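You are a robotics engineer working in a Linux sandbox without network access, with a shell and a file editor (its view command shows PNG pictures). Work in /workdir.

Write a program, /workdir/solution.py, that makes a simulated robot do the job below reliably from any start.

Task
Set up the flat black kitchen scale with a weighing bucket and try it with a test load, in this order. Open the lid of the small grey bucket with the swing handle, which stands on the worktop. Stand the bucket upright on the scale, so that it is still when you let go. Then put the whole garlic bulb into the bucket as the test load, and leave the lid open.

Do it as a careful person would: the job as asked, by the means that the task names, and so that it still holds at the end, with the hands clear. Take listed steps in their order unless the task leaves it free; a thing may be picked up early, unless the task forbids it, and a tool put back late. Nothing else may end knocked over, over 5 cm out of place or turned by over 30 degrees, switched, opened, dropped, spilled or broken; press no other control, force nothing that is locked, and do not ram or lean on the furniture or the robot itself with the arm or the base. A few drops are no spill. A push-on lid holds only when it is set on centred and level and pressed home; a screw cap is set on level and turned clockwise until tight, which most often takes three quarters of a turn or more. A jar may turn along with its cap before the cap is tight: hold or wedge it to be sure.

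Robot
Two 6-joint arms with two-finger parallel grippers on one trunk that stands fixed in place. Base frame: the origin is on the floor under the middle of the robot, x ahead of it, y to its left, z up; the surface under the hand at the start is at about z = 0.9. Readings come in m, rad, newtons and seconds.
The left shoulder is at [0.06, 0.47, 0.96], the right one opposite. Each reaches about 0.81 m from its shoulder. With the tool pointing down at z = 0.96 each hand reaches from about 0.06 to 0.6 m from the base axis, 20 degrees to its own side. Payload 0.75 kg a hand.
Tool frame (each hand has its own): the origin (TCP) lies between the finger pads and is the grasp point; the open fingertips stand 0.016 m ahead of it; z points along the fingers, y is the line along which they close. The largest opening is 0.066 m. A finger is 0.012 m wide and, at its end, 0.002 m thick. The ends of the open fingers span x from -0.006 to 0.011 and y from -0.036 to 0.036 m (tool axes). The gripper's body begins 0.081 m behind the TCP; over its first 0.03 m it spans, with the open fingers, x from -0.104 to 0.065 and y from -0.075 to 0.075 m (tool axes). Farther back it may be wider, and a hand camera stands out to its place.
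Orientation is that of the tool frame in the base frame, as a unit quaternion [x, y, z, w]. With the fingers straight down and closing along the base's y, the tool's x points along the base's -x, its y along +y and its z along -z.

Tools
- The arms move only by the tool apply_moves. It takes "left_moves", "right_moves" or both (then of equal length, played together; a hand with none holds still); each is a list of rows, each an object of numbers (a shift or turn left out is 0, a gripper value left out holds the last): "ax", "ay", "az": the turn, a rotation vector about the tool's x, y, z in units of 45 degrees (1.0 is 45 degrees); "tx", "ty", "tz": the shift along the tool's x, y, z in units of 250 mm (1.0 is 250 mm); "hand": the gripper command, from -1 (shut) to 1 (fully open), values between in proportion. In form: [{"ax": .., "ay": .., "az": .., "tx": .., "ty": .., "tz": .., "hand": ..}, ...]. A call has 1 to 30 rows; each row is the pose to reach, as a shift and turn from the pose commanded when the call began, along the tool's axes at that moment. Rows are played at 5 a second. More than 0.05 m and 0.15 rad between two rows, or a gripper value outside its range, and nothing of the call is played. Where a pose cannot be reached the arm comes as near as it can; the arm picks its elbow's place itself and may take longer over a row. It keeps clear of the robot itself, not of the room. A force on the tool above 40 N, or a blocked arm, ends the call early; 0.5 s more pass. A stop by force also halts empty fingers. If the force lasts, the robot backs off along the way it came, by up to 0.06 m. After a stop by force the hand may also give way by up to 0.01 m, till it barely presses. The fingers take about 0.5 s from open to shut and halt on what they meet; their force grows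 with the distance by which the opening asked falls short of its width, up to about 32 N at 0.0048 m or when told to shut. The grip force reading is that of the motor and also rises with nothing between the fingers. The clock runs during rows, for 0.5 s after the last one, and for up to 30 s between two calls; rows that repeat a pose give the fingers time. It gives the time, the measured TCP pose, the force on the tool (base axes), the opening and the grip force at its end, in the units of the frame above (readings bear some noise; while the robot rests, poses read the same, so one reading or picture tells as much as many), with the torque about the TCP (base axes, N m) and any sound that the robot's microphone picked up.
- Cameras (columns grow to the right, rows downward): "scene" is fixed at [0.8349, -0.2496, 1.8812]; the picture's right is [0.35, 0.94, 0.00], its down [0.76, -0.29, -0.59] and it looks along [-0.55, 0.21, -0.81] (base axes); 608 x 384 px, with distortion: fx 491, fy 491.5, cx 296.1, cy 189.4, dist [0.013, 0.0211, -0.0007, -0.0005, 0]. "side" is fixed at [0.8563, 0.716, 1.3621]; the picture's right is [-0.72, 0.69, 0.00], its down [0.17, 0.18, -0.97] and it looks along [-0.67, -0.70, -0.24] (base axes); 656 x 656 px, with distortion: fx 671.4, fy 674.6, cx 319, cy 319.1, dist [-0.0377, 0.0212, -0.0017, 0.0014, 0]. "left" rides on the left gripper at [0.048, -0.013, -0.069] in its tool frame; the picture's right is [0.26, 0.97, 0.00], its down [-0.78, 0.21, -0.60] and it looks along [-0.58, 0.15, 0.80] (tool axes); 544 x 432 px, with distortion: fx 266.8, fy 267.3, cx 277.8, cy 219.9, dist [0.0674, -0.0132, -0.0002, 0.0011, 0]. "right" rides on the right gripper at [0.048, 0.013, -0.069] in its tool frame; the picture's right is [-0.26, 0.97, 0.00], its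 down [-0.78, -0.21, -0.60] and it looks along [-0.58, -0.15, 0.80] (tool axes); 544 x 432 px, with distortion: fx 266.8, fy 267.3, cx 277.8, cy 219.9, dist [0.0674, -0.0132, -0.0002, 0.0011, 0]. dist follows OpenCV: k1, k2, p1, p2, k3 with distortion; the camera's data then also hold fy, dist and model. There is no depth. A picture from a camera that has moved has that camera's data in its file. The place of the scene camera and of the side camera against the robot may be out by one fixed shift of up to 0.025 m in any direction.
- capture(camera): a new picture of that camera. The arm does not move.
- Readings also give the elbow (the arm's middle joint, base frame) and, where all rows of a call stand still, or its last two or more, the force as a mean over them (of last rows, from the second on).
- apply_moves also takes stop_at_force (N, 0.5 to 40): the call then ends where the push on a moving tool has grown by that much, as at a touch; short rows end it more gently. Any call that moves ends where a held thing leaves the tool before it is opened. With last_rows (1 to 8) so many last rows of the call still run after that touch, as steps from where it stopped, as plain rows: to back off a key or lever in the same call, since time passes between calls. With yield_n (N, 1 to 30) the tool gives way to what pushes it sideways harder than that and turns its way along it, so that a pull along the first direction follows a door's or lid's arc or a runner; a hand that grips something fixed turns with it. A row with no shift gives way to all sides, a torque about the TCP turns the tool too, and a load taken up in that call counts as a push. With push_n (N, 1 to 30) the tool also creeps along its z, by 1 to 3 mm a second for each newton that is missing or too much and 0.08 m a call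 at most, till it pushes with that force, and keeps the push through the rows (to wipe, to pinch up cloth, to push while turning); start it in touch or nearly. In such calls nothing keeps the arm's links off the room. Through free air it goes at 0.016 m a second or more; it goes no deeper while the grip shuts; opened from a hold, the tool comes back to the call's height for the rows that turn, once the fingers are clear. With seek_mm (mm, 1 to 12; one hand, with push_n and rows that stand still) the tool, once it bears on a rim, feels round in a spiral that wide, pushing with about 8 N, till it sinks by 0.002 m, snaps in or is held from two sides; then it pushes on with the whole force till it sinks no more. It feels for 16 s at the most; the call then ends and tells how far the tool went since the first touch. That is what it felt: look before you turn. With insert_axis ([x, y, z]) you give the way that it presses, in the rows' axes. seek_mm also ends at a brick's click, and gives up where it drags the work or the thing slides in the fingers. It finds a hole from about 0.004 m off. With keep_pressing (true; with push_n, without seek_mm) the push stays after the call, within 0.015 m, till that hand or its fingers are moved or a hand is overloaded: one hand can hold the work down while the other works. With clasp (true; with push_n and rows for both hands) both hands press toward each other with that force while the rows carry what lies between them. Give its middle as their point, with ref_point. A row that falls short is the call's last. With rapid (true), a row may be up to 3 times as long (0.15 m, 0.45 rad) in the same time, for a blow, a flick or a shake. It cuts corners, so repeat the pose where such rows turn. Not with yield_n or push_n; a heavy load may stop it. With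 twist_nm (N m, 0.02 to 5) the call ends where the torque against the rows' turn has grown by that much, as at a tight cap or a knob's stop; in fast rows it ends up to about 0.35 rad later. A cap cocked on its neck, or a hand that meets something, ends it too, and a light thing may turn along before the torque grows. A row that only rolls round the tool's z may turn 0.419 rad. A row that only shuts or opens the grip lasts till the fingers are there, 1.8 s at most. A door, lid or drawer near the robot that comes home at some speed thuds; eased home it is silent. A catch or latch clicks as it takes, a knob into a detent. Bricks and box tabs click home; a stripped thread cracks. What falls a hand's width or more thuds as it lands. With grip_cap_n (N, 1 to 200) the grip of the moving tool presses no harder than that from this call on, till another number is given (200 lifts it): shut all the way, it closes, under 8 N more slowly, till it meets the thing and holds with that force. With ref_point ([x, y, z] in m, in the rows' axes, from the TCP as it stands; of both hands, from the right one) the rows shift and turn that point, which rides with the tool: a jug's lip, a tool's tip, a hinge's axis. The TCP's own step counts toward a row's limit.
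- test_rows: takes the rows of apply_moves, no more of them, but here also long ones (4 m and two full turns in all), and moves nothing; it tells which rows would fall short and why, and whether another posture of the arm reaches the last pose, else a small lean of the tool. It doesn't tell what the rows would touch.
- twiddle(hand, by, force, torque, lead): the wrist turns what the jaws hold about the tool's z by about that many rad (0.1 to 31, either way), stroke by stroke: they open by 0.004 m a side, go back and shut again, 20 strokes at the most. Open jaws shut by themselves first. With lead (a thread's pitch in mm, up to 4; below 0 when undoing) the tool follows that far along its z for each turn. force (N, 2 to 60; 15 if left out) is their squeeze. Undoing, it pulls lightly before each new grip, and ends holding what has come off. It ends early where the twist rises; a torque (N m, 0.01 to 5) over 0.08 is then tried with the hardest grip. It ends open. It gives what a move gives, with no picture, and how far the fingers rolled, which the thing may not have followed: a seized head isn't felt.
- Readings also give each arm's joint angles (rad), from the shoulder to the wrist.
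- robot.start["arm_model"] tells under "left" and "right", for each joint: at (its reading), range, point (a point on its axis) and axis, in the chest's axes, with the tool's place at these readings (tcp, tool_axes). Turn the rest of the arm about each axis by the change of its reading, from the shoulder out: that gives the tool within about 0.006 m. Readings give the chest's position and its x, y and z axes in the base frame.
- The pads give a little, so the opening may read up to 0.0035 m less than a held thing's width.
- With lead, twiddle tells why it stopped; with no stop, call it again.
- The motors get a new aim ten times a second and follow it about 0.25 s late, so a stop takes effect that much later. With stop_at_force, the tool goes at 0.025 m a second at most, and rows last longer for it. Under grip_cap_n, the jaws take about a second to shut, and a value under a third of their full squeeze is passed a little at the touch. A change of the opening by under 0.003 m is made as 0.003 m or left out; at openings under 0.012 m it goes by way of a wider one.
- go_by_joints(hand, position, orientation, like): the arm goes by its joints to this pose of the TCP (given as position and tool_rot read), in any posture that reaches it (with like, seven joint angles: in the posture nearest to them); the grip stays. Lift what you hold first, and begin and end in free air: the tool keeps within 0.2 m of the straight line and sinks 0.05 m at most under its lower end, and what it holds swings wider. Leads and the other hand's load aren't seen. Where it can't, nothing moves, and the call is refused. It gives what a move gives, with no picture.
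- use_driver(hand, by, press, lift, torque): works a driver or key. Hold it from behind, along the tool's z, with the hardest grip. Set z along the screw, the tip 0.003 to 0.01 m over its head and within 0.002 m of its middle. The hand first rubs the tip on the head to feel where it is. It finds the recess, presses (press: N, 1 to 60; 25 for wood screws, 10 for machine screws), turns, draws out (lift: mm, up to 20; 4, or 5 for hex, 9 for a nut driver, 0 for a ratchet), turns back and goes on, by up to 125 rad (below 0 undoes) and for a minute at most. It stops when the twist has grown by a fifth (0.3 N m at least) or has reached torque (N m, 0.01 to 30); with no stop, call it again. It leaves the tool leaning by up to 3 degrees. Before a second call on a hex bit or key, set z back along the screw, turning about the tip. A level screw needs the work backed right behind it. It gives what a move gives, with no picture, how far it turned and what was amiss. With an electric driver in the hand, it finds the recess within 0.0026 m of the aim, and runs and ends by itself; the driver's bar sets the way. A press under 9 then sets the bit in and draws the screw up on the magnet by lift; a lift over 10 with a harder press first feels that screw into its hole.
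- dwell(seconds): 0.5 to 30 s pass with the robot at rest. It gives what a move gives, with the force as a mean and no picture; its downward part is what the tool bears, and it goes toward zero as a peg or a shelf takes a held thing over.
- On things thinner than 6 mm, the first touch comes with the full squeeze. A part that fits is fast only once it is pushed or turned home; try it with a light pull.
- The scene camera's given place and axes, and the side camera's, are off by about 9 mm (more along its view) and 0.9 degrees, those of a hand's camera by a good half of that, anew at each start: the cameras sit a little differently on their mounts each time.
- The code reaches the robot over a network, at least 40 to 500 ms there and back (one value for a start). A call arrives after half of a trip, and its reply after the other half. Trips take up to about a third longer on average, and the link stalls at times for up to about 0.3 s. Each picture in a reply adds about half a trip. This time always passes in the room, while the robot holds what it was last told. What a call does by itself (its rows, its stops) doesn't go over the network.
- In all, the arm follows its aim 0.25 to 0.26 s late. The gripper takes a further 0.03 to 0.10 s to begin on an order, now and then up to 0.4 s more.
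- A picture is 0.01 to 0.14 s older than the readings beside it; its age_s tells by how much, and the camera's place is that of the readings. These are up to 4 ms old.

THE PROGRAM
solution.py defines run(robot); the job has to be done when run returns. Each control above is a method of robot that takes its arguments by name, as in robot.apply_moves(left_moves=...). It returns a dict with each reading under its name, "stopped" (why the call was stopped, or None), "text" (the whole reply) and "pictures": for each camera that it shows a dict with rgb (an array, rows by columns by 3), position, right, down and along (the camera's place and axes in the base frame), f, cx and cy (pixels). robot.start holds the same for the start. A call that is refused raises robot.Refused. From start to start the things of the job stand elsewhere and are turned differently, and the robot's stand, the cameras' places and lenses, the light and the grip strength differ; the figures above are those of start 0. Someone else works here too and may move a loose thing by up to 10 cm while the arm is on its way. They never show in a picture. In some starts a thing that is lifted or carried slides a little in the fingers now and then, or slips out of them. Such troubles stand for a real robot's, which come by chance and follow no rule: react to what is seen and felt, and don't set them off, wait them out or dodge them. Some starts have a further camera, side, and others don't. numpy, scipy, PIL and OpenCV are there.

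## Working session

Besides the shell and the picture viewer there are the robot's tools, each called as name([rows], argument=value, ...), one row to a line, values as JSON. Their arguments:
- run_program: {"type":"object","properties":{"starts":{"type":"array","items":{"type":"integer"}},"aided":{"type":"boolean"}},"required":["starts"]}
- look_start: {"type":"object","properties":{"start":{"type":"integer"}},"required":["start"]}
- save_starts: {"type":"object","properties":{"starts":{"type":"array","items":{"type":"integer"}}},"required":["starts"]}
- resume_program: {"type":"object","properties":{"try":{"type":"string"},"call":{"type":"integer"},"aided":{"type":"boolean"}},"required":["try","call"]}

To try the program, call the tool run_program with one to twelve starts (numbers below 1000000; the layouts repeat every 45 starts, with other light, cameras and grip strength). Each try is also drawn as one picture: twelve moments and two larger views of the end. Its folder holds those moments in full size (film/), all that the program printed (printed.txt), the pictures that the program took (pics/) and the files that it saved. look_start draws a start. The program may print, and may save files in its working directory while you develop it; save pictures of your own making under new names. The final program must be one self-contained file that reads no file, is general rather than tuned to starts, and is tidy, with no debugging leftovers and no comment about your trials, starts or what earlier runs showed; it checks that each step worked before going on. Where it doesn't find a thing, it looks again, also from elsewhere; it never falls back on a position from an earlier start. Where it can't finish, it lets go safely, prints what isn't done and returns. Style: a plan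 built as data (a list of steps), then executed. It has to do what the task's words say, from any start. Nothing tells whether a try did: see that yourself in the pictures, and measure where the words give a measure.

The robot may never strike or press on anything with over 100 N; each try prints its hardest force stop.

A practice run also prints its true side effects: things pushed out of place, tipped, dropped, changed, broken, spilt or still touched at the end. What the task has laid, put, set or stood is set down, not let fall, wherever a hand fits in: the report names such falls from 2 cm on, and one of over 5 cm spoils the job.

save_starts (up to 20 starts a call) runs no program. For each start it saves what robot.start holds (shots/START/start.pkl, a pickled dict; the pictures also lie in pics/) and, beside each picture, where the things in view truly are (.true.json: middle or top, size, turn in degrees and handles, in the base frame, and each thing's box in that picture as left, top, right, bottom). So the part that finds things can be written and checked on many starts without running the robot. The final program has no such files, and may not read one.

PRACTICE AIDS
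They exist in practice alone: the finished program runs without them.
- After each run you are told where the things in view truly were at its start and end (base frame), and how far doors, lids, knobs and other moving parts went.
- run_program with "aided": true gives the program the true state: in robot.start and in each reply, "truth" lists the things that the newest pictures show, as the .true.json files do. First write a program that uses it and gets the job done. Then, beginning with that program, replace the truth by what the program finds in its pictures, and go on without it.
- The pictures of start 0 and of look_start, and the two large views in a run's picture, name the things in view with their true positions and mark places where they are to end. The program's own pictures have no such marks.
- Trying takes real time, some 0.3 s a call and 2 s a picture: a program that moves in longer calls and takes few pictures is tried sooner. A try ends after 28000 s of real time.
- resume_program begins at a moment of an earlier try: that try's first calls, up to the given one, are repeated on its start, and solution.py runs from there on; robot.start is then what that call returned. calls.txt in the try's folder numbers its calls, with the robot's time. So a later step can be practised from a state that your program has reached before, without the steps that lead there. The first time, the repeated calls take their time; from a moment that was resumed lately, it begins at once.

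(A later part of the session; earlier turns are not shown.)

```bash
cd /workdir && cat src/c_things.py src/d_survey.py src/e_rig.py
```

```text
# ---------------------------------------------------------------- the things

WORKTOP = 0.9


def ring(a, b, r, z, n=6):
    """Corners of a level rectangle of half sides a and b, rounded by r."""
    t = np.linspace(0, np.pi / 2, n)
    return np.vstack([np.c_[sx * (a - r) + r * np.cos(t + k * np.pi / 2), sy * (b - r) + r * np.sin(t + k * np.pi / 2),
                            np.full(n, z)] for k, (sx, sy) in enumerate([(1, 1), (-1, 1), (-1, -1), (1, -1)])])


def block(xs, ys, zs):
    return np.array([[x, y, z] for x in xs for y in ys for z in zs], float)


# The bucket's frame: origin under its middle, x along the lid's hinge, y toward the lid's tab.
RIM, LID_TOP, HINGE, PIVOT = 0.158, 0.1714, np.array([0, -0.07, 0.159]), np.array([0, 0, 0.13])
FOOT_RADIUS, HANDLE_SIDE, HANDLE_LENGTH = 0.07, 0.092, 0.1023
SHUT, AJAR, PART_WAY, RAISED = 0.0, 2.6 * DEG, np.arange(30, 101, 2) * DEG, 108 * DEG
BACK, FRONT = 94 * DEG, -94 * DEG


def lid_frame(angle):
    return frame(rx(angle), HINGE) @ shift(*-HINGE)


def handle_frame(angle):
    """z runs from the pivot to the crossbar; the angle counts from upright toward the hinge."""
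    return frame(rx(angle), PIVOT)


def bucket_shape(lid, handle):
    """Parts: wall, rim, lid, tab, the handle's two arms and crossbar and, with the lid up, the mouth."""
    wall = np.vstack([ring(0.0644, 0.0514, 0.0336, 0.001), ring(0.0761, 0.0634, 0.0341, 0.1488)])
    rim = np.vstack([ring(0.083, 0.07, 0.0404, z) for z in (0.1488, RIM)])
    slab = np.vstack([ring(0.0841 - d, 0.0711 - d, 0.04 - d, z) for d, z in (
        (0.0041, 0.1598), (0.0012, 0.161), (0, 0.1639), (0, 0.1673), (0.0012, 0.1702), (0.0041, LID_TOP))])
    tab = np.vstack([block((-0.0336, 0.0336), (0.068, 0.0759), (0.1607, 0.1677)),
                     block((-0.0336, 0.0336), (0.0779,), (0.1627, 0.1657))])
    strips = [block((s * 0.0902, s * 0.094), (-0.0061, 0.0061), (-0.0047, 0.09)) for s in (-1, 1)]
    strips.append(block((-0.08, 0.08), (-0.0061, 0.0061), (0.1004, 0.1042)))
    parts = [wall, rim] + [carry(lid_frame(lid), p) for p in (slab, tab)]
    parts += [carry(handle_frame(handle), p) for p in strips]
    top = np.vstack([ring(0.06, 0.048, 0.03, LID_TOP, 2), ring(0.03, 0.02, 0.01, LID_TOP, 1)])
    faces = np.vstack([carry(lid_frame(lid), top), ring(0.067, 0.054, 0.034, 0.035, 3),
                       ring(0.071, 0.058, 0.034, 0.08, 3)])
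    sign, shortest = [0, 0, 0, 0, 1, 1, 1, 0], [0, 0, 0, 0, 0.02, 0.02, 0.02, 0]
    if lid > 25 * DEG:
        parts.append(np.vstack([ring(0.074, 0.061, 0.032, RIM + z) for z in (0, 0.0002)]))
        faces = np.vstack([faces, carry(lid_frame(lid), top - [0, 0, 0.0116])])
    return Shape(parts, sign[:len(parts)], shortest[:len(parts)], faces)


# The scale's frame: origin under the middle of its pan, x away from the display.
PAN = 0.018
SCALE = Shape([np.vstack([ring(0.109, 0.084, 0.0185, z) for z in (0.0105, PAN)]) - [0.018, 0, 0],
               np.vstack([ring(0.097, 0.072, 0.015, z) for z in (0.002, 0.0105)]) - [0.018, 0, 0],
               block((-0.1165, -0.092), (-0.03, 0.03), (PAN, PAN + 0.0002))],
              sign=[1, 1, -1], faces=block((-0.07, -0.03, 0.01, 0.05), (-0.06, -0.02, 0.02, 0.06), (PAN,)))

# The garlic's frame: origin in the middle of the bulb.
BULB_RADIUS, BULB_HEIGHT = 0.026, 0.02
GARLIC = Shape([np.vstack([ring(r, r, r, z - BULB_HEIGHT, 7) for r, z in (
    (0.012, 0.001), (0.021, 0.005), (0.026, 0.012), (0.027, 0.018), (0.024, 0.025), (0.016, 0.032), (0.007, 0.038))])],
    sign=-1)


# ---------------------------------------------------------------- one estimate from all pictures

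FIXED_CAMERAS = ("scene", "side")
Shot = namedtuple("Shot", "camera picture read q width balls")


class Survey:
    """Least squares over all fits: the things' places, and how far the cameras and the arms' joints,
    feet and hands truly are from what is read. A thing gets a new key each time it may have moved."""

    def __init__(self):
        self.x, self.sigma, self.anchor, self.mount, self.sights = {}, {}, {}, {}, []
        self.cov = np.zeros((0, 0))
        for hand in HANDS:
            self.add(hand, [0.014] * 3 + [0.035] * 3 + [0.003] * 3 + [0.005] * 3 + [0.001] * 3 + [0.004] * 3)
        for camera in FIXED_CAMERAS:
            self.add(camera, [0.018] * 3 + [0.015] * 3)

    def add(self, key, sigma):
        self.x[key], self.sigma[key] = np.zeros(len(sigma)), np.array(sigma, float)
        self.cov = block_diag(self.cov, spread_of(*sigma))

    def add_place(self, T, sigma):
        key = len(self.anchor)
        self.anchor[key] = T
        self.add(key, sigma)
        return key

    def place(self, key):
        return self.anchor[key] @ motion(self.x[key])

    def foot(self, hand):
        return shift(*SHOULDER[hand]) @ motion(self.x[hand][6:12]) @ shift(*-SHOULDER[hand])

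    def true_tool(self, hand, q, read):
        x = self.x[hand]
        return self.foot(hand) @ forward(hand, q + x[:6]) @ inv(forward(hand, q)) @ read @ motion(x[12:])

    def joints_for(self, hand, T, bent):
        """The joint readings at which the tool truly is at T."""
        return inverse(hand, inv(self.foot(hand)) @ T @ inv(motion(self.x[hand][12:])), bent) - self.x[hand][:6]

    def eye(self, shot):
        if shot.camera in HANDS:
            return self.true_tool(shot.camera, shot.q, shot.read) @ self.mount[shot.camera]
        return shot.read @ motion(self.x[shot.camera])

    def slices(self):
        ends = np.cumsum([len(x) for x in self.x.values()])
        return {key: slice(end - len(x), end) for (key, x), end in zip(self.x.items(), ends)}

    def linearise(self, shot, key, seen):
        """The thing's pose in the camera against seen, and its slopes by all unknowns."""
        def miss():
            return twist(inv(self.eye(shot) @ seen) @ self.place(key))
        here, at = miss(), self.slices()
        J = np.zeros((6, len(self.cov)))
        for name in (shot.camera, key):
            for i in range(len(self.x[name])):
                self.x[name][i] += 1e-5
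                J[:, at[name].start + i] = (miss() - here) / 1e-5
                self.x[name][i] -= 1e-5
        return here, J

    def note(self, shot, key, fit):
        floor = spread_of(*[0.0007] * 3, *[0.003] * 3)
        self.sights.append((shot, key, fit.seen, fit.weight @ inv(np.eye(6) + floor @ fit.weight)))
        self.solve()

    def forget(self, key, shot=None):
        """Drops a place's sights: all of them, or the one in a shot."""
        self.sights = [sight for sight in self.sights if sight[1] != key or shot and sight[0] is not shot]
        self.solve()

    def solve(self):
        hold = 1 / np.concatenate(list(self.sigma.values())) ** 2
        start = np.concatenate(list(self.x.values()))
        lines = [(*self.linearise(shot, key, seen), weight) for shot, key, seen, weight in self.sights]
        change = np.zeros(len(start))
        for turn in range(6):
            H, g = np.diag(hold), hold * start
            for miss, J, weight in lines:
                left = miss + J @ change
                trust = 1 / (1 + left @ weight @ left / 20) if turn else 1
                H, g = H + trust * J.T @ weight @ J, g + trust * J.T @ weight @ miss
            change = -np.linalg.solve(H, g)
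        for key, at in self.slices().items():
            self.x[key] = start[at] + change[at]
        self.cov = inv(H)

    def belief(self, shot, key):
        """Mean and covariance of the thing's pose in the shot's camera frame."""
        mean = inv(self.eye(shot)) @ self.place(key)
        J = self.linearise(shot, key, mean)[1]
        return mean, J @ self.cov @ J.T + spread_of(*[0.001] * 3, *[0.004] * 3)

    def guess(self, shot, T, sigma):
        """The same for a thing that is only supposed to be at T."""
        key = self.add_place(T, sigma)
        belief = self.belief(shot, key)
        del self.x[key], self.sigma[key], self.anchor[key]
        self.cov = self.cov[:-6, :-6]
        return belief


# ---------------------------------------------------------------- room for the arms

FINGER_BALLS = np.array([[0.003, 0.001, 0.011, 0.006], [0.002, 0.004, 0, 0.009], [0.001, 0.008, -0.016, 0.013],
                         [0, 0.013, -0.04, 0.021], [0, 0.015, -0.065, 0.025]])
BODY_BALLS = np.array([[0, y, -0.1, 0.028] for y in (-0.055, -0.02, 0.02, 0.055)] + [
    [-0.075, 0, -0.105, 0.036], [-0.04, 0, -0.12, 0.03], [0.045, 0, -0.088, 0.025],
    [0, 0, -0.145, 0.048], [0, 0, -0.2, 0.048]])
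FINGERS = 2 * len(FINGER_BALLS)


def balls_at(centres, radius):
    return np.concatenate([centres, np.broadcast_to(radius, centres.shape[:-1])[..., None]], -1)


def arm_balls(hand, q, width):
    """Balls (x, y, z, radius) that fill an arm: fingers, the gripper's body, forearm, upper arm."""
    elbow, wrist, T = links(hand, q)
    finger = FINGER_BALLS + [0, width / 2, 0, 0]
    grip = np.vstack([finger, finger * [1, -1, 1, 1], BODY_BALLS])
    bones = [np.linspace(wrist, elbow, 7, axis=-2)[..., 1:, :],
             np.linspace(elbow, SHOULDER[hand], 7, axis=-2)[..., 1:4, :]]
    return np.concatenate([balls_at(carry(T, grip[:, :3]), grip[:, 3]), *(balls_at(b, 0.042) for b in bones)], -2)


def outside(a, b):
    return np.hypot(np.maximum(a, 0), np.maximum(b, 0)) + np.minimum(np.maximum(a, b), 0)


class Box:
    """A box in the frame T, its upright edges rounded by corner."""

    def __init__(self, low, high, T=np.eye(4), corner=0.0):
        self.low, self.high, self.into, self.corner = np.array(low), np.array(high), inv(T), corner

    def gap(self, balls):
        P = carry(self.into, balls[..., :3])
        x, y, z = np.moveaxis(np.maximum(self.low - P, P - self.high) + [self.corner, self.corner, 0], -1, 0)
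        return (outside(outside(x, y) - self.corner, z) - balls[..., 3]).min(-1)


class Balls:
    def __init__(self, balls):
        self.balls = balls.reshape(-1, 4)

    def gap(self, balls):
        gaps = (cdist(balls[..., :3].reshape(-1, 3), self.balls[:, :3]) - self.balls[:, 3]).min(1)
        return (gaps.reshape(balls.shape[:-1]) - balls[..., 3]).min(-1)


def clearance(balls, obstacles):
    return np.min([np.ones(balls.shape[:-2])] + [thing.gap(balls) for thing in obstacles], 0)


def between(a, b, gap):
    """Even steps from a (left out) to b."""
    return np.linspace(a, b, int(np.abs(b - a).max() / gap) + 2)[1:]


def joint_way(corners):
    """Small steps through joint readings. Where the wrist passes straight, it alone moves."""
    stops = [corners[0]]
    for a, b in zip(corners, corners[1:]):
        if a[4] * b[4] < 0:
            straight, bend = a + (b - a) * a[4] / (a[4] - b[4]), np.copysign(0.3, a[4]) * np.eye(6)[4]
            stops += [straight + bend, straight - bend]
        stops.append(b)
    return np.vstack([between(a, b, 0.02) for a, b in zip(stops, stops[1:])])


def line(A, B):
    """Poses along the straight way from A (left out) to B."""
    turn = twist(inv(A) @ B)
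    n = int(max(norm(turn[:3]) / 0.005, norm(turn[3:]) / 0.03)) + 1
    return [blend(A, B, (k + 1) / n) for k in range(n)]


# ---------------------------------------------------------------- moving and looking

class Trouble(Exception):
    """A step can't go on as planned."""


class Stop(Trouble):
    """A move has ended early."""


class Arm:
    """Moves one arm by true poses. It keeps track of the commanded pose, and leads the command by
    what the joints will trail through friction and weight. load: the radius of what it carries;
    engaged: while the hand is at a thing, the opening with which to leave it; bend: the least bend of
    the elbow to plan with, since at a stretched elbow the joints' friction reads as a high force;
    adrift: a stop has left the commanded pose only roughly known."""

    def __init__(self, rig, hand):
        self.rig, self.hand = rig, hand
        self.way, self.trim = np.zeros(6), np.zeros(6)
        self.home = self.goal = self.q
        self.aim, self.load, self.engaged, self.bend, self.adrift = self.read, 0.0, None, 0.5, False

    def reading(self, name):
        return self.rig.readings[self.hand + "_" + name]

    @property
    def read(self):
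        return frame(Rotation.from_quat(self.reading("tool_rot")).as_matrix(), self.reading("position"))

    @property
    def q(self):
        rough = np.delete(self.reading("joint angles"), 2)
        fine = inverse(self.hand, self.read, rough[4])
        return fine if np.abs(fine - rough).max() < 0.05 else rough

    @property
    def pose(self):
        return self.rig.survey.true_tool(self.hand, self.q, self.read)

    @property
    def width(self):
        return self.reading("width")

    @property
    def parked(self):
        return np.abs(self.goal - self.home).max() < 0.1

    def balls(self, q=None, width=None):
        """The arm's balls at some joint readings, the last one for what it holds."""
        q = (self.q if q is None else q) + self.rig.survey.x[self.hand][:6]
        balls = arm_balls(self.hand, q, self.width if width is None else width)
        held = balls_at(forward(self.hand, q)[..., None, :3, 3], self.load)
        return np.concatenate([balls, held], -2) if self.load else balls

    def joints(self, T, bent=None):
        return self.rig.survey.joints_for(self.hand, T, self.goal[4] if bent is None else bent)

    def command(self, q):
        elbow, wrist, T = links(self.hand, q)
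        out = rz(SENSE[self.hand] * q[0])[:, 0]
        weight = (8.8 * elbow + 9.3 * wrist + 8.8 * carry(T, [0, 0, -0.125]) - 26.9 * SHOULDER[self.hand]) @ out
        lead = self.way * [0.002, 0.007 + 0.001 * abs(weight), 0.005, 0.004, 0.004, 0.004]
        return forward(self.hand, q + lead + self.trim - [0, 0.0023 * weight, 0, 0, 0, 0])

    def play(self, path, pace=0.04, rest=0, grip=None, **options):
        """Runs through joint readings, by up to pace metres a row."""
        poses = [self.aim]
        for q in path:
            self.way, self.goal = np.clip(self.way + (q - self.goal) / 0.004, -1, 1), q
            poses += line(poses[-1], self.command(q))
        rows = [self.aim]
        for T, after in zip(poses[1:], poses[2:]):
            ahead = twist(inv(rows[-1]) @ after)
            if norm(ahead[:3]) > pace or norm(ahead[3:]) > 3 * pace:
                rows.append(T)
        rows = rows[1:] + [poses[-1]] * (1 + rest)
        for first in range(0, len(rows), 30):
            self.send(rows[first:first + 30], grip, **options)

    def send(self, poses, grip=None, **options):
        rows = [twist(inv(self.aim) @ T) / ([0.25] * 3 + [np.pi / 4] * 3) for T in poses]
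        rows = [dict(zip(("tx", "ty", "tz", "ax", "ay", "az"), row.tolist())) for row in rows]
        if grip is not None:
            rows = [dict(row, hand=2 * grip / OPEN - 1) for row in rows]
        try:
            readings = self.rig.robot.apply_moves(**{self.hand + "_moves": rows}, **options)
        except self.rig.robot.Refused as why:
            self.resume()
            raise Trouble("the " + self.hand + " arm refused a move: " + str(why)) from None
        self.arrive(readings, poses[-1])

    def jump(self, q):
        """A short way by the joints, which also takes the wrist through straight."""
        T = self.command(q)
        with suppress(self.rig.robot.Refused):
            readings = self.rig.robot.go_by_joints(
                hand=self.hand, position=T[:3, 3].tolist(), like=np.insert(q, 2, 0).tolist(),
                orientation=Rotation.from_matrix(T[:3, :3]).as_quat().tolist())
            self.goal, self.adrift = q, False
            self.arrive(readings, T)

    def arrive(self, readings, aim):
        """Takes in the reply to a move, which a stop or a pose out of reach may have ended early."""
        self.rig.readings, self.aim = readings, aim
        why = readings["stopped"] or next((name for name in readings if "out of reach" in name), None)
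        if why:
            self.resume()
            self.aim, self.adrift = self.read, True
            if "force" in why and self.goal[2] < 1.1:
                self.bend = min(self.bend + 0.04, 0.7)
            raise Stop("the " + self.hand + " arm ended its move early: " + why)

    def resume(self):
        """Goes on from where the arm is, not from where it was meant to be."""
        self.goal, self.way = self.q, np.zeros(6)

    def grip(self, width, **options):
        self.send([self.aim] * 3, width, **options)

    def pinch(self, force, least, most, what):
        self.grip(0, grip_cap_n=force)
        if not least < self.width < most:
            raise Trouble("the fingers missed the " + what)

    def withdraw(self):
        """Lets go of what the hand is at, and goes straight back from it."""
        if self.engaged is not None:
            self.grip(self.engaged, grip_cap_n=200)
            self.engaged = None
            self.send([backed(self.aim, by, by / 5) for by in np.linspace(0.01, 0.1, 8)])
            self.resume()

    def glide(self, *poses, **options):
        """Straight from pose to pose."""
        here = self.rig.survey.true_tool(self.hand, self.goal, forward(self.hand, self.goal))
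        path = self.joints(np.array([T for A, B in zip((here,) + poses, poses) for T in line(A, B)]))
        if slack(path).min() < -0.2 or np.abs(np.diff([self.goal, *path], axis=0)).max() > 0.6:
            raise Trouble("the " + self.hand + " arm can't follow a straight way")
        self.play(path, **options)
        if np.abs(self.q - self.goal).max() > 0.3:
            self.resume()

    def settle(self, T, within=0.0015, tries=3):
        """Corrects what the arm rests off the pose T, in free air."""
        for _ in range(tries):
            self.trim, self.goal = self.trim + self.goal - self.q, self.q
            if norm(twist(inv(T) @ self.pose) * [1, 1, 1, 0.05, 0.05, 0.05]) < within:
                break
            self.glide(T)

    def route(self, goal, obstacles, room=0.03):
        """Joint readings that lead to goal and keep off the obstacles, or None. With a load it is the
        one of several that is shortest and lowest and stays best over the worktop."""
        start, rng = self.goal, np.random.default_rng(1)
        ends = [(q, clearance(self.balls(q, OPEN), obstacles) - 0.003) for q in (start, goal)]

        def through(*corners):
            path = joint_way(corners)
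            need = np.min([gap + 0.05 * np.abs(path[::3] - q).max(1) for q, gap in ends], 0)
            clear = clearance(self.balls(path[::3], OPEN), obstacles) > np.minimum(need, room)
            return path if clear.all() else None

        def ways():
            yield through(start, goal)
            for wide in np.linspace(0.1, 1, 700):
                raised = rng.normal(size=(2, 6)) * wide * [0.6, 0.5, 0.5, 0.5, 0.7, 0.3] - [0, wide / 2, 0, 0, 0, 0]
                corners = np.clip(np.array([start, goal]) + raised, LOW + 0.15, HIGH - 0.15)
                if slack(corners, self.bend + 0.2).min() > 0.05:
                    yield through(start, *corners, goal)

        def risk(path):
            places = forward(self.hand, path)[:, :3, 3]
            return norm(np.diff(places, axis=0), axis=1).sum() + places[:, 2].max() - 2 * places[:, 0].min()

        free = (path for path in ways() if path is not None)
        return min(islice(free, 60 if self.load else 1), key=risk, default=None)

    def swing(self, goal, obstacles, **options):
        """Through free air to the joint readings goal."""
        path = self.route(goal, obstacles)
        if path is None:
            raise Trouble("the " + self.hand + " arm finds no free way")
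        self.trim, self.engaged = np.zeros(6), None
        path = np.vstack([path[:-1][np.abs(path[:-1, 4]) > 0.12], goal])
        for leg in np.split(path, np.flatnonzero(path[1:, 4] * path[:-1, 4] < 0) + 1):
            if self.adrift or leg[0, 4] * self.goal[4] < 0:
                self.jump(leg[0])
            self.play(leg, rest=1, **options)
        if np.abs(self.q - goal).max() > 0.3:
            self.resume()
            self.adrift = True
            raise Trouble("the " + self.hand + " arm took another posture")


class Rig:
    def __init__(self, robot):
        self.robot, self.readings, self.survey = robot, robot.start, Survey()
        self.arms = {hand: Arm(self, hand) for hand in HANDS}
        self.fixed = [camera for camera in FIXED_CAMERAS if camera in robot.start["pictures"]]
        for hand, arm in self.arms.items():
            self.survey.mount[hand] = find_mount(View(self.shoot(hand).picture), hand, arm.width)

    def other(self, arm):
        return self.arms[HANDS[arm.hand == HANDS[0]]]

    def shoot(self, camera):
        picture = self.robot.capture(camera=camera)["pictures"][camera]
        if camera in HANDS:
            arm = self.arms[camera]
            return Shot(camera, picture, arm.read, arm.q, arm.width, self.other(arm).balls())
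        axes = Rotation.from_matrix(np.column_stack([picture["right"], picture["down"], picture["along"]]))
        balls = np.vstack([arm.balls() for arm in self.arms.values()])
        return Shot(camera, picture, frame(axes.as_matrix(), picture["position"]), None, None, balls)
```

```bash
cd /workdir && cat src/f_scene.py src/g_moves.py
```

```text
# ---------------------------------------------------------------- finding and following the things

WITHIN_REACH = ((0.22, -0.45), (0.82, 0.75))
NUDGED = [0.012, 0.012, 0.0005, 0.002, 0.002, 0.12]
ROUGHLY = [0.02, 0.02, 0.0005, 0.002, 0.002, 0.2]
LEANING = [0.012, 0.012, 0.008, 0.07, 0.07, 0.1]


class Thing:
    """shapes: its shape in each of its states; middle, far: the height to look at and the distance to
    look from; good: the quality that a fit needs; facing: its likely heading, which settles it where
    both ends look alike. No key: to be found."""

    def __init__(self, name, shapes, middle, far, good, facing=None):
        self.name, self.shapes, self.middle, self.far, self.good, self.facing = name, shapes, middle, far, good, facing
        self.state, self.key, self.pose = next(iter(shapes)), None, None

    @property
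    def centre(self):
        return carry(self.pose, [0, 0, self.middle])


def bucket_boxes(W, lid, handle):
    """The bucket as obstacles: body, handle and lid."""
    return [Box((-0.083, -0.07, 0), (0.083, 0.07, RIM), W, 0.04),
            Box((-0.094, -0.006, 0), (0.094, 0.006, 0.104), W @ handle_frame(handle)),
            Box((-0.084, -0.071, 0.16), (0.084, 0.075, LID_TOP), W @ lid_frame(lid), 0.04)]


class Scene:
    """What is known of the things, and the looks that keep it up to date. site: where the scale was
    first found; shunned: where the bucket last was, while it is looked for."""

    def __init__(self, rig):
        self.rig, self.survey, self.rng = rig, rig.survey, np.random.default_rng(0)
        states = product((SHUT, AJAR, *PART_WAY, RAISED), (BACK, FRONT))
        self.bucket = Thing("bucket", {state: bucket_shape(*state) for state in states}, 0.11, 0.3, 0.44)
        self.scale = Thing("scale", {None: SCALE}, PAN, 0.37, 0.62, facing=0.0)
        self.garlic, self.site, self.shunned = None, None, []
        self.stations = {hand: [] for hand in HANDS}

    def room(self):
        """The worktop, the robot's post and, around the scale's first place, the back row, trays and tap."""
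        boxes = [Box((-1, -2, 0), (2, 2, WORKTOP)), Box((-1, -0.1, 0), (-0.06, 0.1, 2))]
        if self.site is None:
            return boxes + [Box((0.6, -2, 0), (2, 2, 2))]
        at = shift(*self.site, 0)
        return boxes + [Box((0.21, -2, 0), (2, 2, 2), at), Box((-0.2, -2, 0), (2, -0.34, WORKTOP + 0.05), at),
                        Box((0.04, 0.46, 0), (2, 2, 1.35), at)]

    def low_things(self, garlic=True):
        found = []
        if self.scale.pose is not None:
            found.append(Box((-0.127, -0.084, 0), (0.091, 0.084, PAN + 0.002), self.scale.pose))
        if garlic and self.garlic is not None:
            found.append(Balls(np.r_[self.garlic, 0.032]))
        return found

    def surroundings(self, garlic=True):
        """Obstacles but for the bucket and the arms."""
        return self.room() + self.low_things(garlic)

    def obstacles(self, arm):
        found = self.surroundings(garlic=not arm.load) + [Balls(self.rig.other(arm).balls())] + self.shunned
        if self.bucket.pose is not None:
            found += bucket_boxes(self.bucket.pose, *self.bucket.state)
        return found

    def park(self, arm):
        if not arm.parked:
            arm.swing(arm.home, self.obstacles(arm), grip=OPEN)

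    def face(self, arm, target, far, avoid=(), anew=False):
        """Takes a hand's camera to where it looks down on target, past the other arm and what is to be
        avoided; anew: in a posture unlike its earlier ones."""
        R = Rotation.from_quat(self.rng.normal(size=(6000, 4))).as_matrix()
        mount = self.survey.mount[arm.hand]
        ray = mount[:3, :3] @ unit([0, -0.33, 1])
        R = R[((R @ ray)[:, 2] < -0.42) & ((R @ ray)[:, 2] > -0.95)]
        ranges = far * self.rng.uniform(0.9, 1.1 + self.rng.random(len(R)) ** 4)[:, None]
        eyes = target - ranges * (R @ ray)
        q = arm.joints(frame(R, eyes - R @ mount[:3, 3]), 1)
        sight = balls_at(np.linspace(eyes, target, 6, axis=1)[:, :-1], np.linspace(0.01, 0.05, 5))
        hiding = [*avoid, Balls(self.rig.other(arm).balls())]
        if self.bucket.pose is not None and norm((target - self.bucket.centre)[:2]) > 0.08:
            hiding += bucket_boxes(self.bucket.pose, *self.bucket.state)
        obstacles = self.obstacles(arm) + list(avoid)
        low = Box((0.25, -2, 0), (2, 2, min(target[2] + far / 5, WORKTOP + LID_TOP)))
        fine = (slack(q, arm.bend + 0.1) > 0.15) & (clearance(arm.balls(q, OPEN), obstacles + [low]) > 0.035)
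        cost = 0.25 * np.abs(q - arm.goal).max(1) + 8 * ranges[:, 0] - 60 * np.minimum(clearance(sight, hiding), 0)
        cost += 3 * np.maximum(1 - q[:, 2], 0)
        if anew and self.stations[arm.hand]:
            cost -= np.minimum(cdist(q, self.stations[arm.hand]).min(1), 2)
        for goal in q[fine][np.argsort(cost[fine])[:8]]:
            if arm.route(goal, obstacles) is not None:
                arm.swing(goal, obstacles, grip=OPEN)
                self.stations[arm.hand].append(goal)
                return self.rig.shoot(arm.hand)
        raise Trouble("the " + arm.hand + " arm finds no place to look from")

    def nearest_arm(self, target):
        return min(self.rig.arms.values(), key=lambda arm: norm(target - SHOULDER[arm.hand]))

    def look_at(self, target, far):
        """A shot of a place by the nearer hand, with the other one parked."""
        arm = self.nearest_arm(target)
        self.park(self.rig.other(arm))
        return self.face(arm, target, far)

    def view(self, shot, target=None, warmth=False):
        """The shot's picture without what the fingers, the arms and the bucket hide of target."""
        view, into = View(shot.picture, warmth), inv(self.survey.eye(shot))
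        if shot.camera in HANDS:
            for finger in both_fingers(np.vstack([FINGER, FINGER_ROOT]), shot.width):
                view.cover(carry(inv(self.survey.mount[shot.camera]), finger))
        depth = np.inf if target is None else carry(into, target)[2]
        for centre, radius in zip(carry(into, shot.balls[:, :3]), shot.balls[:, 3]):
            if centre[2] < depth + 0.05:
                view.cover_ball(centre, radius)
        if target is not None and self.bucket.key is not None and target[2] < WORKTOP + 0.05:
            for part in self.bucket.shapes[self.bucket.state].parts:
                part = carry(into @ self.bucket.pose, part)
                if part[:, 2].min() > 0.01 and norm(part, axis=1).min() < norm(carry(into, target)) + 0.1:
                    view.cover(part)
        return view

    def beyond_scale(self, places):
        """How far outside the scale's top some places lie, seen from above."""
        return (np.abs(carry(inv(self.scale.pose), places)[..., :2] + [0.018, 0]) - [0.109, 0.084]).max(-1)

    def support(self, thing, T, sigma):
        """The pose and its uncertainty for a thing near T that rests on what is under it."""
        z = WORKTOP
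        if thing is self.bucket and self.scale.pose is not None:
            beyond = self.beyond_scale(T[:3, 3])
            if beyond < -0.03:
                z, sigma = WORKTOP + PAN, np.maximum(sigma, [0, 0, 0.003, 0.02, 0.02, 0])
            elif beyond < 0.06:
                z, sigma = WORKTOP + PAN / 2, np.maximum(sigma, LEANING)
        return standing(*T[:2, 3], heading(T[:3, 0]), z), sigma

    def expect(self, thing, T, sigma=NUDGED):
        """Starts a new estimate for a thing that has been moved to about T."""
        thing.pose, sigma = self.support(thing, T, sigma)
        thing.key = self.survey.add_place(thing.pose, sigma)

    def watch(self, thing, shot, states=None):
        """Fits a thing near where it is held to be, in the best of some states; a lid that may be ajar or
        raised may also stand part way. Tells whether it is there, or None where too little is in view."""
        view, eye = self.view(shot, thing.centre), self.survey.eye(shot)
        held = self.survey.belief(shot, thing.key)
        fits = {state: search(view, thing.shapes[state], held) for state in states or [thing.state]}
        if (AJAR, FRONT) in fits and (RAISED, FRONT) in fits:
            T = max(fits.values(), key=lambda fit: fit.evidence).T
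            fits |= {(lid, FRONT): Fit(view, thing.shapes[lid, FRONT], T, held, FINELY) for lid in PART_WAY}
        state = max(fits, key=lambda state: fits[state].evidence)
        fit = fits[state]
        free = search(view, thing.shapes[state], self.survey.guess(shot, *self.support(thing, thing.pose, ROUGHLY)))
        moved = free.count > 60 and free.quality > fit.quality + 0.05 and apart(free.T, fit.T) > 0.006
        if moved:
            fit = free
        if fit.count < (25 if fit.quality > 0.8 else 40):
            return None
        if fit.quality < thing.good:
            return False
        if moved:
            self.expect(thing, eye @ fit.T)
        self.survey.note(shot, thing.key, fit)
        thing.state = state
        thing.pose = self.survey.eye(shot) @ fit.T if shot.camera in HANDS else self.survey.place(thing.key)
        thing.facing = heading(thing.pose[:3, 0])
        return True

    def confirm(self, thing, arm, states=None):
        """Sees a thing from where the hand is, else from two other places."""
        for again in range(3):
            shot = self.face(arm, thing.centre, thing.far, anew=again > 1) if again else self.rig.shoot(arm.hand)
            if self.watch(thing, shot, states):
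                return not again
        thing.key = None
        raise Trouble("the " + thing.name + " is not where it was")

    def glance(self, thing):
        """Looks for a thing at or near its place with the cameras as they stand. False if it is gone."""
        cameras = [hand for hand, arm in self.rig.arms.items() if arm.engaged is None and not (arm.parked or arm.load)]
        shots, seen, middle = [], [], thing.centre[:2]
        for camera in cameras + self.rig.fixed:
            shots.append(self.rig.shoot(camera))
            seen.append(self.watch(thing, shots[-1]))
            if seen[-1]:
                return True
        if False not in seen:
            return True
        thing.key = None
        return any(self.catch_sight(thing, shot, middle, 0.12, [thing.state]) for shot in shots)

    def catch_sight(self, thing, shot, middle, within, states):
        """Whether a shot shows a lost thing within some distance of a place."""
        last = thing.pose
        for _, T, _ in self.hunt(thing, shot, around(middle, within), states)[:1]:
            self.expect(thing, T, ROUGHLY)
            if self.watch(thing, shot, states):
                return True
        thing.key, thing.pose = None, last
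        return False

    def looks_shut(self, shot):
        """Whether a look at the bucket's front shows no dark slit between rim and lid where it would show."""
        view, into = self.view(shot, self.bucket.centre), inv(self.survey.eye(shot)) @ self.bucket.pose
        heights = np.arange(0.148, 0.176, 0.0005)
        px = view.pixels(carry(into, block(np.linspace(-0.05, 0.05, 21), [0.069], heights))).reshape(21, -1, 2)
        tones = view.soft[view.cell(px)][view.usable(px).all(1)]
        dark = (tones < np.percentile(tones, 60, axis=1, keepdims=True) - 0.5).sum(1) * 0.0005
        _, ahead, above = inv(into)[:3, 3] - [0, 0.07, RIM]
        return above < 0.55 * ahead and len(dark) > 3 and np.median(dark) < 0.005 - 0.0055 * above / ahead

    def hunt(self, thing, shot, area, states):
        """Guesses (score, pose, state) at a thing's place within an area."""
        view, eye, guesses = self.view(shot), self.survey.eye(shot), []
        for state in states:
            for T in sweep(view, eye, thing.shapes[state], area, WORKTOP):
                belief = self.survey.guess(shot, *self.support(thing, eye @ T, ROUGHLY))
                fit = Fit(view, thing.shapes[state], belief[0], belief)
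                turned = 0 if thing.facing is None else 1 - np.cos(heading((eye @ fit.T)[:3, 0]) - thing.facing)
                guesses.append((fit.score - 0.04 * turned, eye @ fit.T, state))
        return sorted(guesses, key=lambda guess: -guess[0])

    def overviews(self):
        """Sets of shots to search in: the fixed cameras', then the hands' from place to place."""
        yield [self.rig.shoot(camera) for camera in self.rig.fixed]
        for y in (-0.1, 0.35, 0.15, -0.3, 0.55):
            target = np.array([0.48, y, WORKTOP + 0.1])
            arm = self.nearest_arm(target)
            self.park(self.rig.other(arm))
            yield [self.face(arm, target, 0.35, anew=True), self.rig.shoot(self.rig.fixed[0])]

    def leads(self, thing, states):
        """Takes as a thing's place, one after the other, the likeliest ones in each overview and its last one."""
        last = [] if thing.pose is None else [(0.34, thing.pose, thing.state)]
        areas = [around(T[:2, 3], 0.13) for _, T, _ in last] + [WITHIN_REACH]
        for shots in self.overviews():
            tried = []
            for area in areas:
                guesses = last + [guess for shot in shots for guess in self.hunt(thing, shot, area, states)]
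                last, most = [], len(tried) + 2
                for score, T, state in sorted(guesses, key=lambda guess: -guess[0]):
                    if score > 0.33 and len(tried) < most and all(norm(T[:3, 3] - p) > 0.08 for p in tried):
                        tried.append(T[:3, 3])
                        thing.pose, thing.state = self.support(thing, T, ROUGHLY)[0], state
                        yield

    def find(self, thing, states):
        """Finds a thing around its last place or anywhere within reach, and makes sure of it from near by."""
        thing.key, last, state = None, thing.pose, thing.state
        self.shunned = bucket_boxes(last, *state) if thing is self.bucket and last is not None else []
        try:
            for _ in self.leads(thing, states):
                if self.catch_sight(thing, self.look_at(thing.centre, thing.far + 0.04), thing.centre[:2], 0.1, states):
                    return
            raise Trouble("the " + thing.name + " can't be seen")
        except Trouble:
            thing.pose, thing.state = last, state
            raise
        finally:
            self.shunned = []

    def calibrate(self, arm, looks=4):
        """Looks at the bucket in unlike postures, which tells how far the arm is off its readings."""
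        self.park(self.rig.other(arm))
        seen, missed = [], 0
        while sum(shot.camera == arm.hand for shot, *_ in self.survey.sights) < looks:
            shot = self.face(arm, self.bucket.centre, self.bucket.far, anew=True)
            if self.watch(self.bucket, shot):
                seen.append((shot, self.bucket.key))
            elif missed:
                self.bucket.key = None
                raise Trouble("the bucket is not where it was")
            else:
                missed += 1
        for shot, key in seen:
            if key == self.bucket.key:
                self.survey.forget(key, shot)
                self.watch(self.bucket, shot)

    def garlic_spots(self, shot, area, target=None):
        """Guesses (score, place) at the garlic's place within an area."""
        places = grid(area, 0.004)
        places = np.c_[places, np.full(len(places), WORKTOP + BULB_HEIGHT)]
        places[self.beyond_scale(places) < 0, 2] += PAN
        scores = warm_spots(self.view(shot, target, True), self.survey.eye(shot), places, BULB_RADIUS)
        guesses = []
        while len(guesses) < 3 and scores.max() > 0.1:
            guesses.append((scores.max(), places[scores.argmax()]))
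            scores[norm(places - guesses[-1][1], axis=1) < 0.06] = 0
        return guesses

    def watch_garlic(self, shot, near, within):
        """Fits the garlic within some distance of a place. Tells whether it is there."""
        into = inv(self.survey.eye(shot))
        size = shot.picture["f"] * BULB_RADIUS / norm(carry(into, near))
        shot = shot._replace(picture=shrunk(shot.picture, min(1, 13 / size)))
        view, loose = self.view(shot, near, True), spread_of(0.015, 0.015, 0.003, 0.002, 0.002, 0.002)
        for _, place in self.garlic_spots(shot, around(near[:2], within), near):
            starts = [into @ shift(*xy, place[2]) for xy in grid(around(place[:2], 0.025), 0.01)]
            fit = max((Fit(view, GARLIC, T, (T, loose), (3, 2, 1.5), 0.008) for T in starts), key=lambda fit: fit.score)
            if fit.quality > (0.48 if within > 0.05 else 0.42):
                self.garlic = np.r_[(inv(into) @ fit.T)[:2, 3], place[2]]
                return True
        return False

    def pale_patch(self, shot):
        """How much paler than the floor around it a patch as wide as the garlic shows in the bucket."""
        view, floor = self.view(shot), grid(((-0.07, -0.06), (0.07, 0.06)), 0.003)
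        into = inv(self.survey.eye(shot)) @ self.bucket.pose
        px = view.pixels(carry(into, np.c_[floor, np.full(len(floor), BULB_HEIGHT + 0.008)]))
        tones = np.log(cv2.GaussianBlur(view.rgb[..., 1:].mean(2), (0, 0), 1.5) + 5)[view.cell(px)]
        shown, contrasts = view.usable(px), [0.0]
        for radii in cdist(grid(((-0.036, -0.026), (0.036, 0.026)), 0.004), floor):
            disc, border = radii < 0.017, shown & (radii > 0.025) & (radii < 0.031)
            if shown[disc].mean() > 0.7 and border.sum() > 20:
                contrasts.append(np.median(tones[disc & shown]) - np.median(tones[border]))
        return max(contrasts)

    def find_garlic(self):
        """Looks for the garlic on the worktop. Tells whether it is found."""
        self.garlic = None
        for shots in self.overviews():
            guesses = [guess for shot in shots for guess in self.garlic_spots(shot, WITHIN_REACH)]
            for _, place in sorted(guesses, key=lambda guess: -guess[0])[:3]:
                if norm((place - self.bucket.centre)[:2]) > 0.08 and place[0] < self.site[0] + 0.25:
                    if self.watch_garlic(self.look_at(place, 0.25), place, 0.12):
                        return True
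        return False


# ---------------------------------------------------------------- the ways to do each move

class Moves:
    """Ways to do one move: for each its tool poses in the thing's frame, from the pose to look from on,
    and a cost. width: the fingers' opening on the way."""

    def __init__(self, ways, width):
        paths, costs = zip(*ways)
        self.paths, self.costs, self.width = np.array(paths), np.array(costs), width


def at_tip(point, R, side=0.0):
    """The tool frame with a fingertip at point; side: that tip's place along the tool's y."""
    return frame(R, point - R @ [0.0036, side, 0.0155])


def handle_swings():
    """The shut fingers reach under one of the handle's arms and take it over the lid."""
    for side, skew, tilt, roll in product((-1, 1), (-15, 0, 15, 30, 42), (45, 60, 72), (0, 90, 180, 270)):
        R = tool((90 + side * (90 + skew)) * DEG, tilt * DEG, roll * DEG)
        arc = [at_tip(carry(handle_frame(a * DEG), [side * 0.076, 0, 0.086]), R) for a in np.linspace(122, -60, 12)]
        yield ([backed(arc[0], 0.11, 0.03), backed(arc[0], 0.045), *arc, backed(arc[-1], 0.05, 0.04)],
               0.003 * abs(skew - 5) + 0.003 * abs(tilt - 60))


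def lid_pries():
    """The nearly shut fingers go between the tab and the handle's crossbar."""
    for skew, roll in product(range(-32, 33, 8), (-1, 1)):
        R = tool((skew - 90) * DEG, 85 * DEG, roll * 90 * DEG)
        T = at_tip([0, 0.072 + 0.004 * abs(np.sin(skew * DEG)), 0.154], R, 0.003 * np.sign(R[2, 1]))
        yield [backed(T, 0.09, 0.035), backed(T, 0.05, 0.003), backed(T, 0.022), T], 0.005 * abs(skew)


def lid_lifts():
    """The lower of the open fingers goes under the tab and takes the lid past upright."""
    for skew, roll in product(range(-45, 46, 9), (-1, 1)):
        R = tool((skew - 90) * DEG, 80 * DEG, roll * 90 * DEG)
        tips = [[0, 0.068, 0.162], *(carry(lid_frame(a * DEG), [0, 0.067 - 0.017 * min(1, a / 90), 0.16])
                                     for a in np.linspace(6, 100, 14)), [0, -0.03, 0.295]]
        arc = [at_tip(tip, R, -OPEN / 2 * np.sign(R[2, 1])) for tip in tips]
        yield [backed(arc[0], 0.09, 0.01), backed(arc[0], 0.025), *arc, backed(arc[-1], 0.04)], 0.003 * abs(skew)


def handle_pinches(angle):
    """The fingers take the hanging handle from above and below, by an arm or by the crossbar."""
    holds = [(side * HANDLE_SIDE, 0.074, 90 + side * (90 - skew), skew) for side in (-1, 1) for skew in (-12, 10, 32)]
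    holds += [(x, HANDLE_LENGTH, 90 + skew, skew) for x, skew in ((-0.03, -40), (0, -20), (0, 0), (0, 20), (0.03, 40))]
    for (x, z, azimuth, skew), tilt, roll in product(holds, (72, 80, 88), (-1, 1)):
        T = frame(tool(np.sign(angle) * azimuth * DEG, tilt * DEG, roll * 90 * DEG),
                  carry(handle_frame(angle), [x, 0, z]) + [0, 0, 0.002]) @ shift(-0.003, 0, -0.002)
        yield [backed(T, 0.1, 0.04), backed(T, 0.04), T], 0.001 * abs(skew) + 0.005 * abs(tilt - 84)


def lid_pinches():
    """The fingers take the raised lid by its faces, over the bucket's middle, with the camera above it."""
    for slant, face in product((-22, 0, 22, 44, 60, 75, 88), (-1, 1)):
        along, normal = np.array([face * np.sin(slant * DEG), -np.cos(slant * DEG), 0]), np.array([0, 0, face])
        T = lid_frame(RAISED) @ frame(np.column_stack([np.cross(normal, along), normal, along]),
                                      [-0.013 * along[0] ** 5, 0.045 + 0.005 * along[0] ** 4, 0.1656])
        yield ([backed(T, 0.12 + 0.03 * abs(along[0])), backed(T, 0.06 + 0.04 * abs(along[0])), T],
               0.14 * abs(slant / 88) ** 3)


def bulb_grasps():
    for azimuth, tilt, roll in product(range(0, 360, 20), (10, 22, 34, 46), (0, 180)):
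        T = frame(tool(azimuth * DEG, tilt * DEG, roll * DEG), [0, 0, 0.003])
        yield [backed(T, 0.11), backed(T, 0.05), T, backed(T, 0, 0.08)], 0.003 * abs(tilt - 22)


def bulb_drops():
    """The fingers go as deep into the mouth as the gripper's body lets them."""
    heights = np.arange(0.12, 0.225, 0.013)
    for azimuth, tilt, roll, z in product(range(0, 360, 20), range(12, 73, 12), (0, 180), heights):
        R, past = tool(azimuth * DEG, tilt * DEG, roll * DEG), np.interp(z, (0.16, 0.21), (1, -0.3))
        T = frame(R, [0.018 * past * R[0, 2], 0.012 * past * R[1, 2] + 0.005, z])
        yield [backed(T, 0.03, 0.25 - z), backed(T, 0, 0.228 - z), T], 3 * (z - 0.12)


def peeks():
    """The hand's camera looks down into the open bucket."""
    for azimuth, tilt, z, short in product(range(0, 360, 20), range(25, 66, 10), (0.27, 0.3, 0.33), (0, 0.025, 0.05)):
        R = tool(azimuth * DEG, tilt * DEG, np.pi)
        eye = np.array([0, 0, z]) - short * rz(azimuth * DEG)[:, 0]
        yield [frame(R, eye - R @ [0.048, 0, -0.069])], 3 * short + 0.003 * abs(tilt - 35)


SWINGS, PRIES, LIFTS = Moves(handle_swings(), 0), Moves(lid_pries(), 0.006), Moves(lid_lifts(), OPEN)
HANDLE_PINCHES = {angle: Moves(handle_pinches(angle), 0.036) for angle in (BACK, FRONT)}
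LID_PINCHES, GRASPS, DROPS = Moves(lid_pinches(), 0.044), Moves(bulb_grasps(), OPEN), Moves(bulb_drops(), OPEN)
PEEKS = Moves(peeks(), OPEN)

Way = namedtuple("Way", "merit spare arm q index")
AMPLE, ENOUGH, SCANT = 0.35, 0.14, 0.03


def postures(arms, paths, laden=False):
    """For each arm and bend of its wrist: the joint readings along paths, and the least slack on each.
    laden: the arm bears the bucket, which raises its friction."""
    for arm, bent in product(arms, (1, -1)):
        q = arm.joints(paths, bent)
        jumps = np.abs(np.diff(q, axis=-2)).max((-1, -2), initial=0)
        yield arm, q, np.minimum(np.minimum(slack(q, arm.bend + 0.28 * laden).min(-1), 1.1 - jumps), AMPLE)


def reach(arms, moves, places):
    """For each of some places of the thing, the merit of the best way by the joints' slack alone."""
    paths = moves.paths[:, np.linspace(0, moves.paths.shape[1] - 1, 6).round().astype(int)]
    return np.max([(spare - moves.costs).max(-1) for _, _, spare in postures(arms, places[:, None, None] @ paths)], 0)


def choose(arms, paths, costs, width, obstacles, touched=(), touching=slice(None), laden=False, start=None):
    """The best way along one of some paths, or None. The arm keeps off the obstacles; all but its
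    fingers keep off the touched ones, at the poses picked by touching. start: the joint readings that
    it is to keep near to."""
    best = None
    for arm, q, spare in postures(arms, paths, laden):
        near, weight = (arm.goal, 0.01) if start is None else (start, 0.03)
        merit = spare - costs - weight * np.abs(q[:, 0] - near).max(1)
        able = np.flatnonzero(spare > SCANT)
        able = able[np.argsort(-merit[able])[:1500]]
        if len(able):
            balls = arm.balls(q[able], width)
            gap = np.minimum(clearance(balls[:, :, FINGERS:], obstacles).min(1) - 0.004,
                             clearance(balls[:, :, :FINGERS], obstacles).min(1) + 0.002)
            gap = np.minimum(gap, clearance(balls[:, touching, FINGERS:], touched).min(1))
            merit = np.where(gap > 0.004, merit[able] - 8 * np.maximum(0.02 - gap, 0), -np.inf)
            i = able[merit.argmax()]
            if merit.max() > (best.merit if best else -np.inf):
                best = Way(merit.max(), spare[i], arm, q[i], i)
    return best


def turns(A, B):
    return wrap(heading(B[:, :3, 0]) - heading(A[:3, 0]))


def slides(A, B, n=11, curved=False):
    """Poses of an upright thing that goes from A to each of B, at B's height. curved: the way along x
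    is mostly made first, which keeps it off the scale's button."""
    t = np.linspace(0, 1, n)
    yaw = heading(A[:3, 0]) + turns(A, B)[:, None] * t
    left = np.c_[(1 - t) ** (1 + curved), 1 - t, 0 * t]
    return frame(rz(yaw), B[:, None, :3, 3] + (A[:3, 3] - B[:, None, :3, 3]) * left)


def drag_costs(A, B, holds):
    """For each place B and each hold: the length of the drag, and how far the friction under the
    bucket would twist its handle in the fingers."""
    (dx, dy, _), spin = (B[:, :3, 3] - A[:3, 3]).T[..., None, None], 0.05 * turns(A, B)[:, None, None]
    x, y, _ = np.moveaxis(slides(A, B)[..., :3, :3] @ holds[:, :3, 3].T, 2, 0)
    length = np.hypot(np.hypot(dx, dy), spin)
    return (0.5 * length + 40 * np.maximum(np.abs(0.05 * spin - x * dy + y * dx) - 0.06 * length, 0)).mean(1)
```

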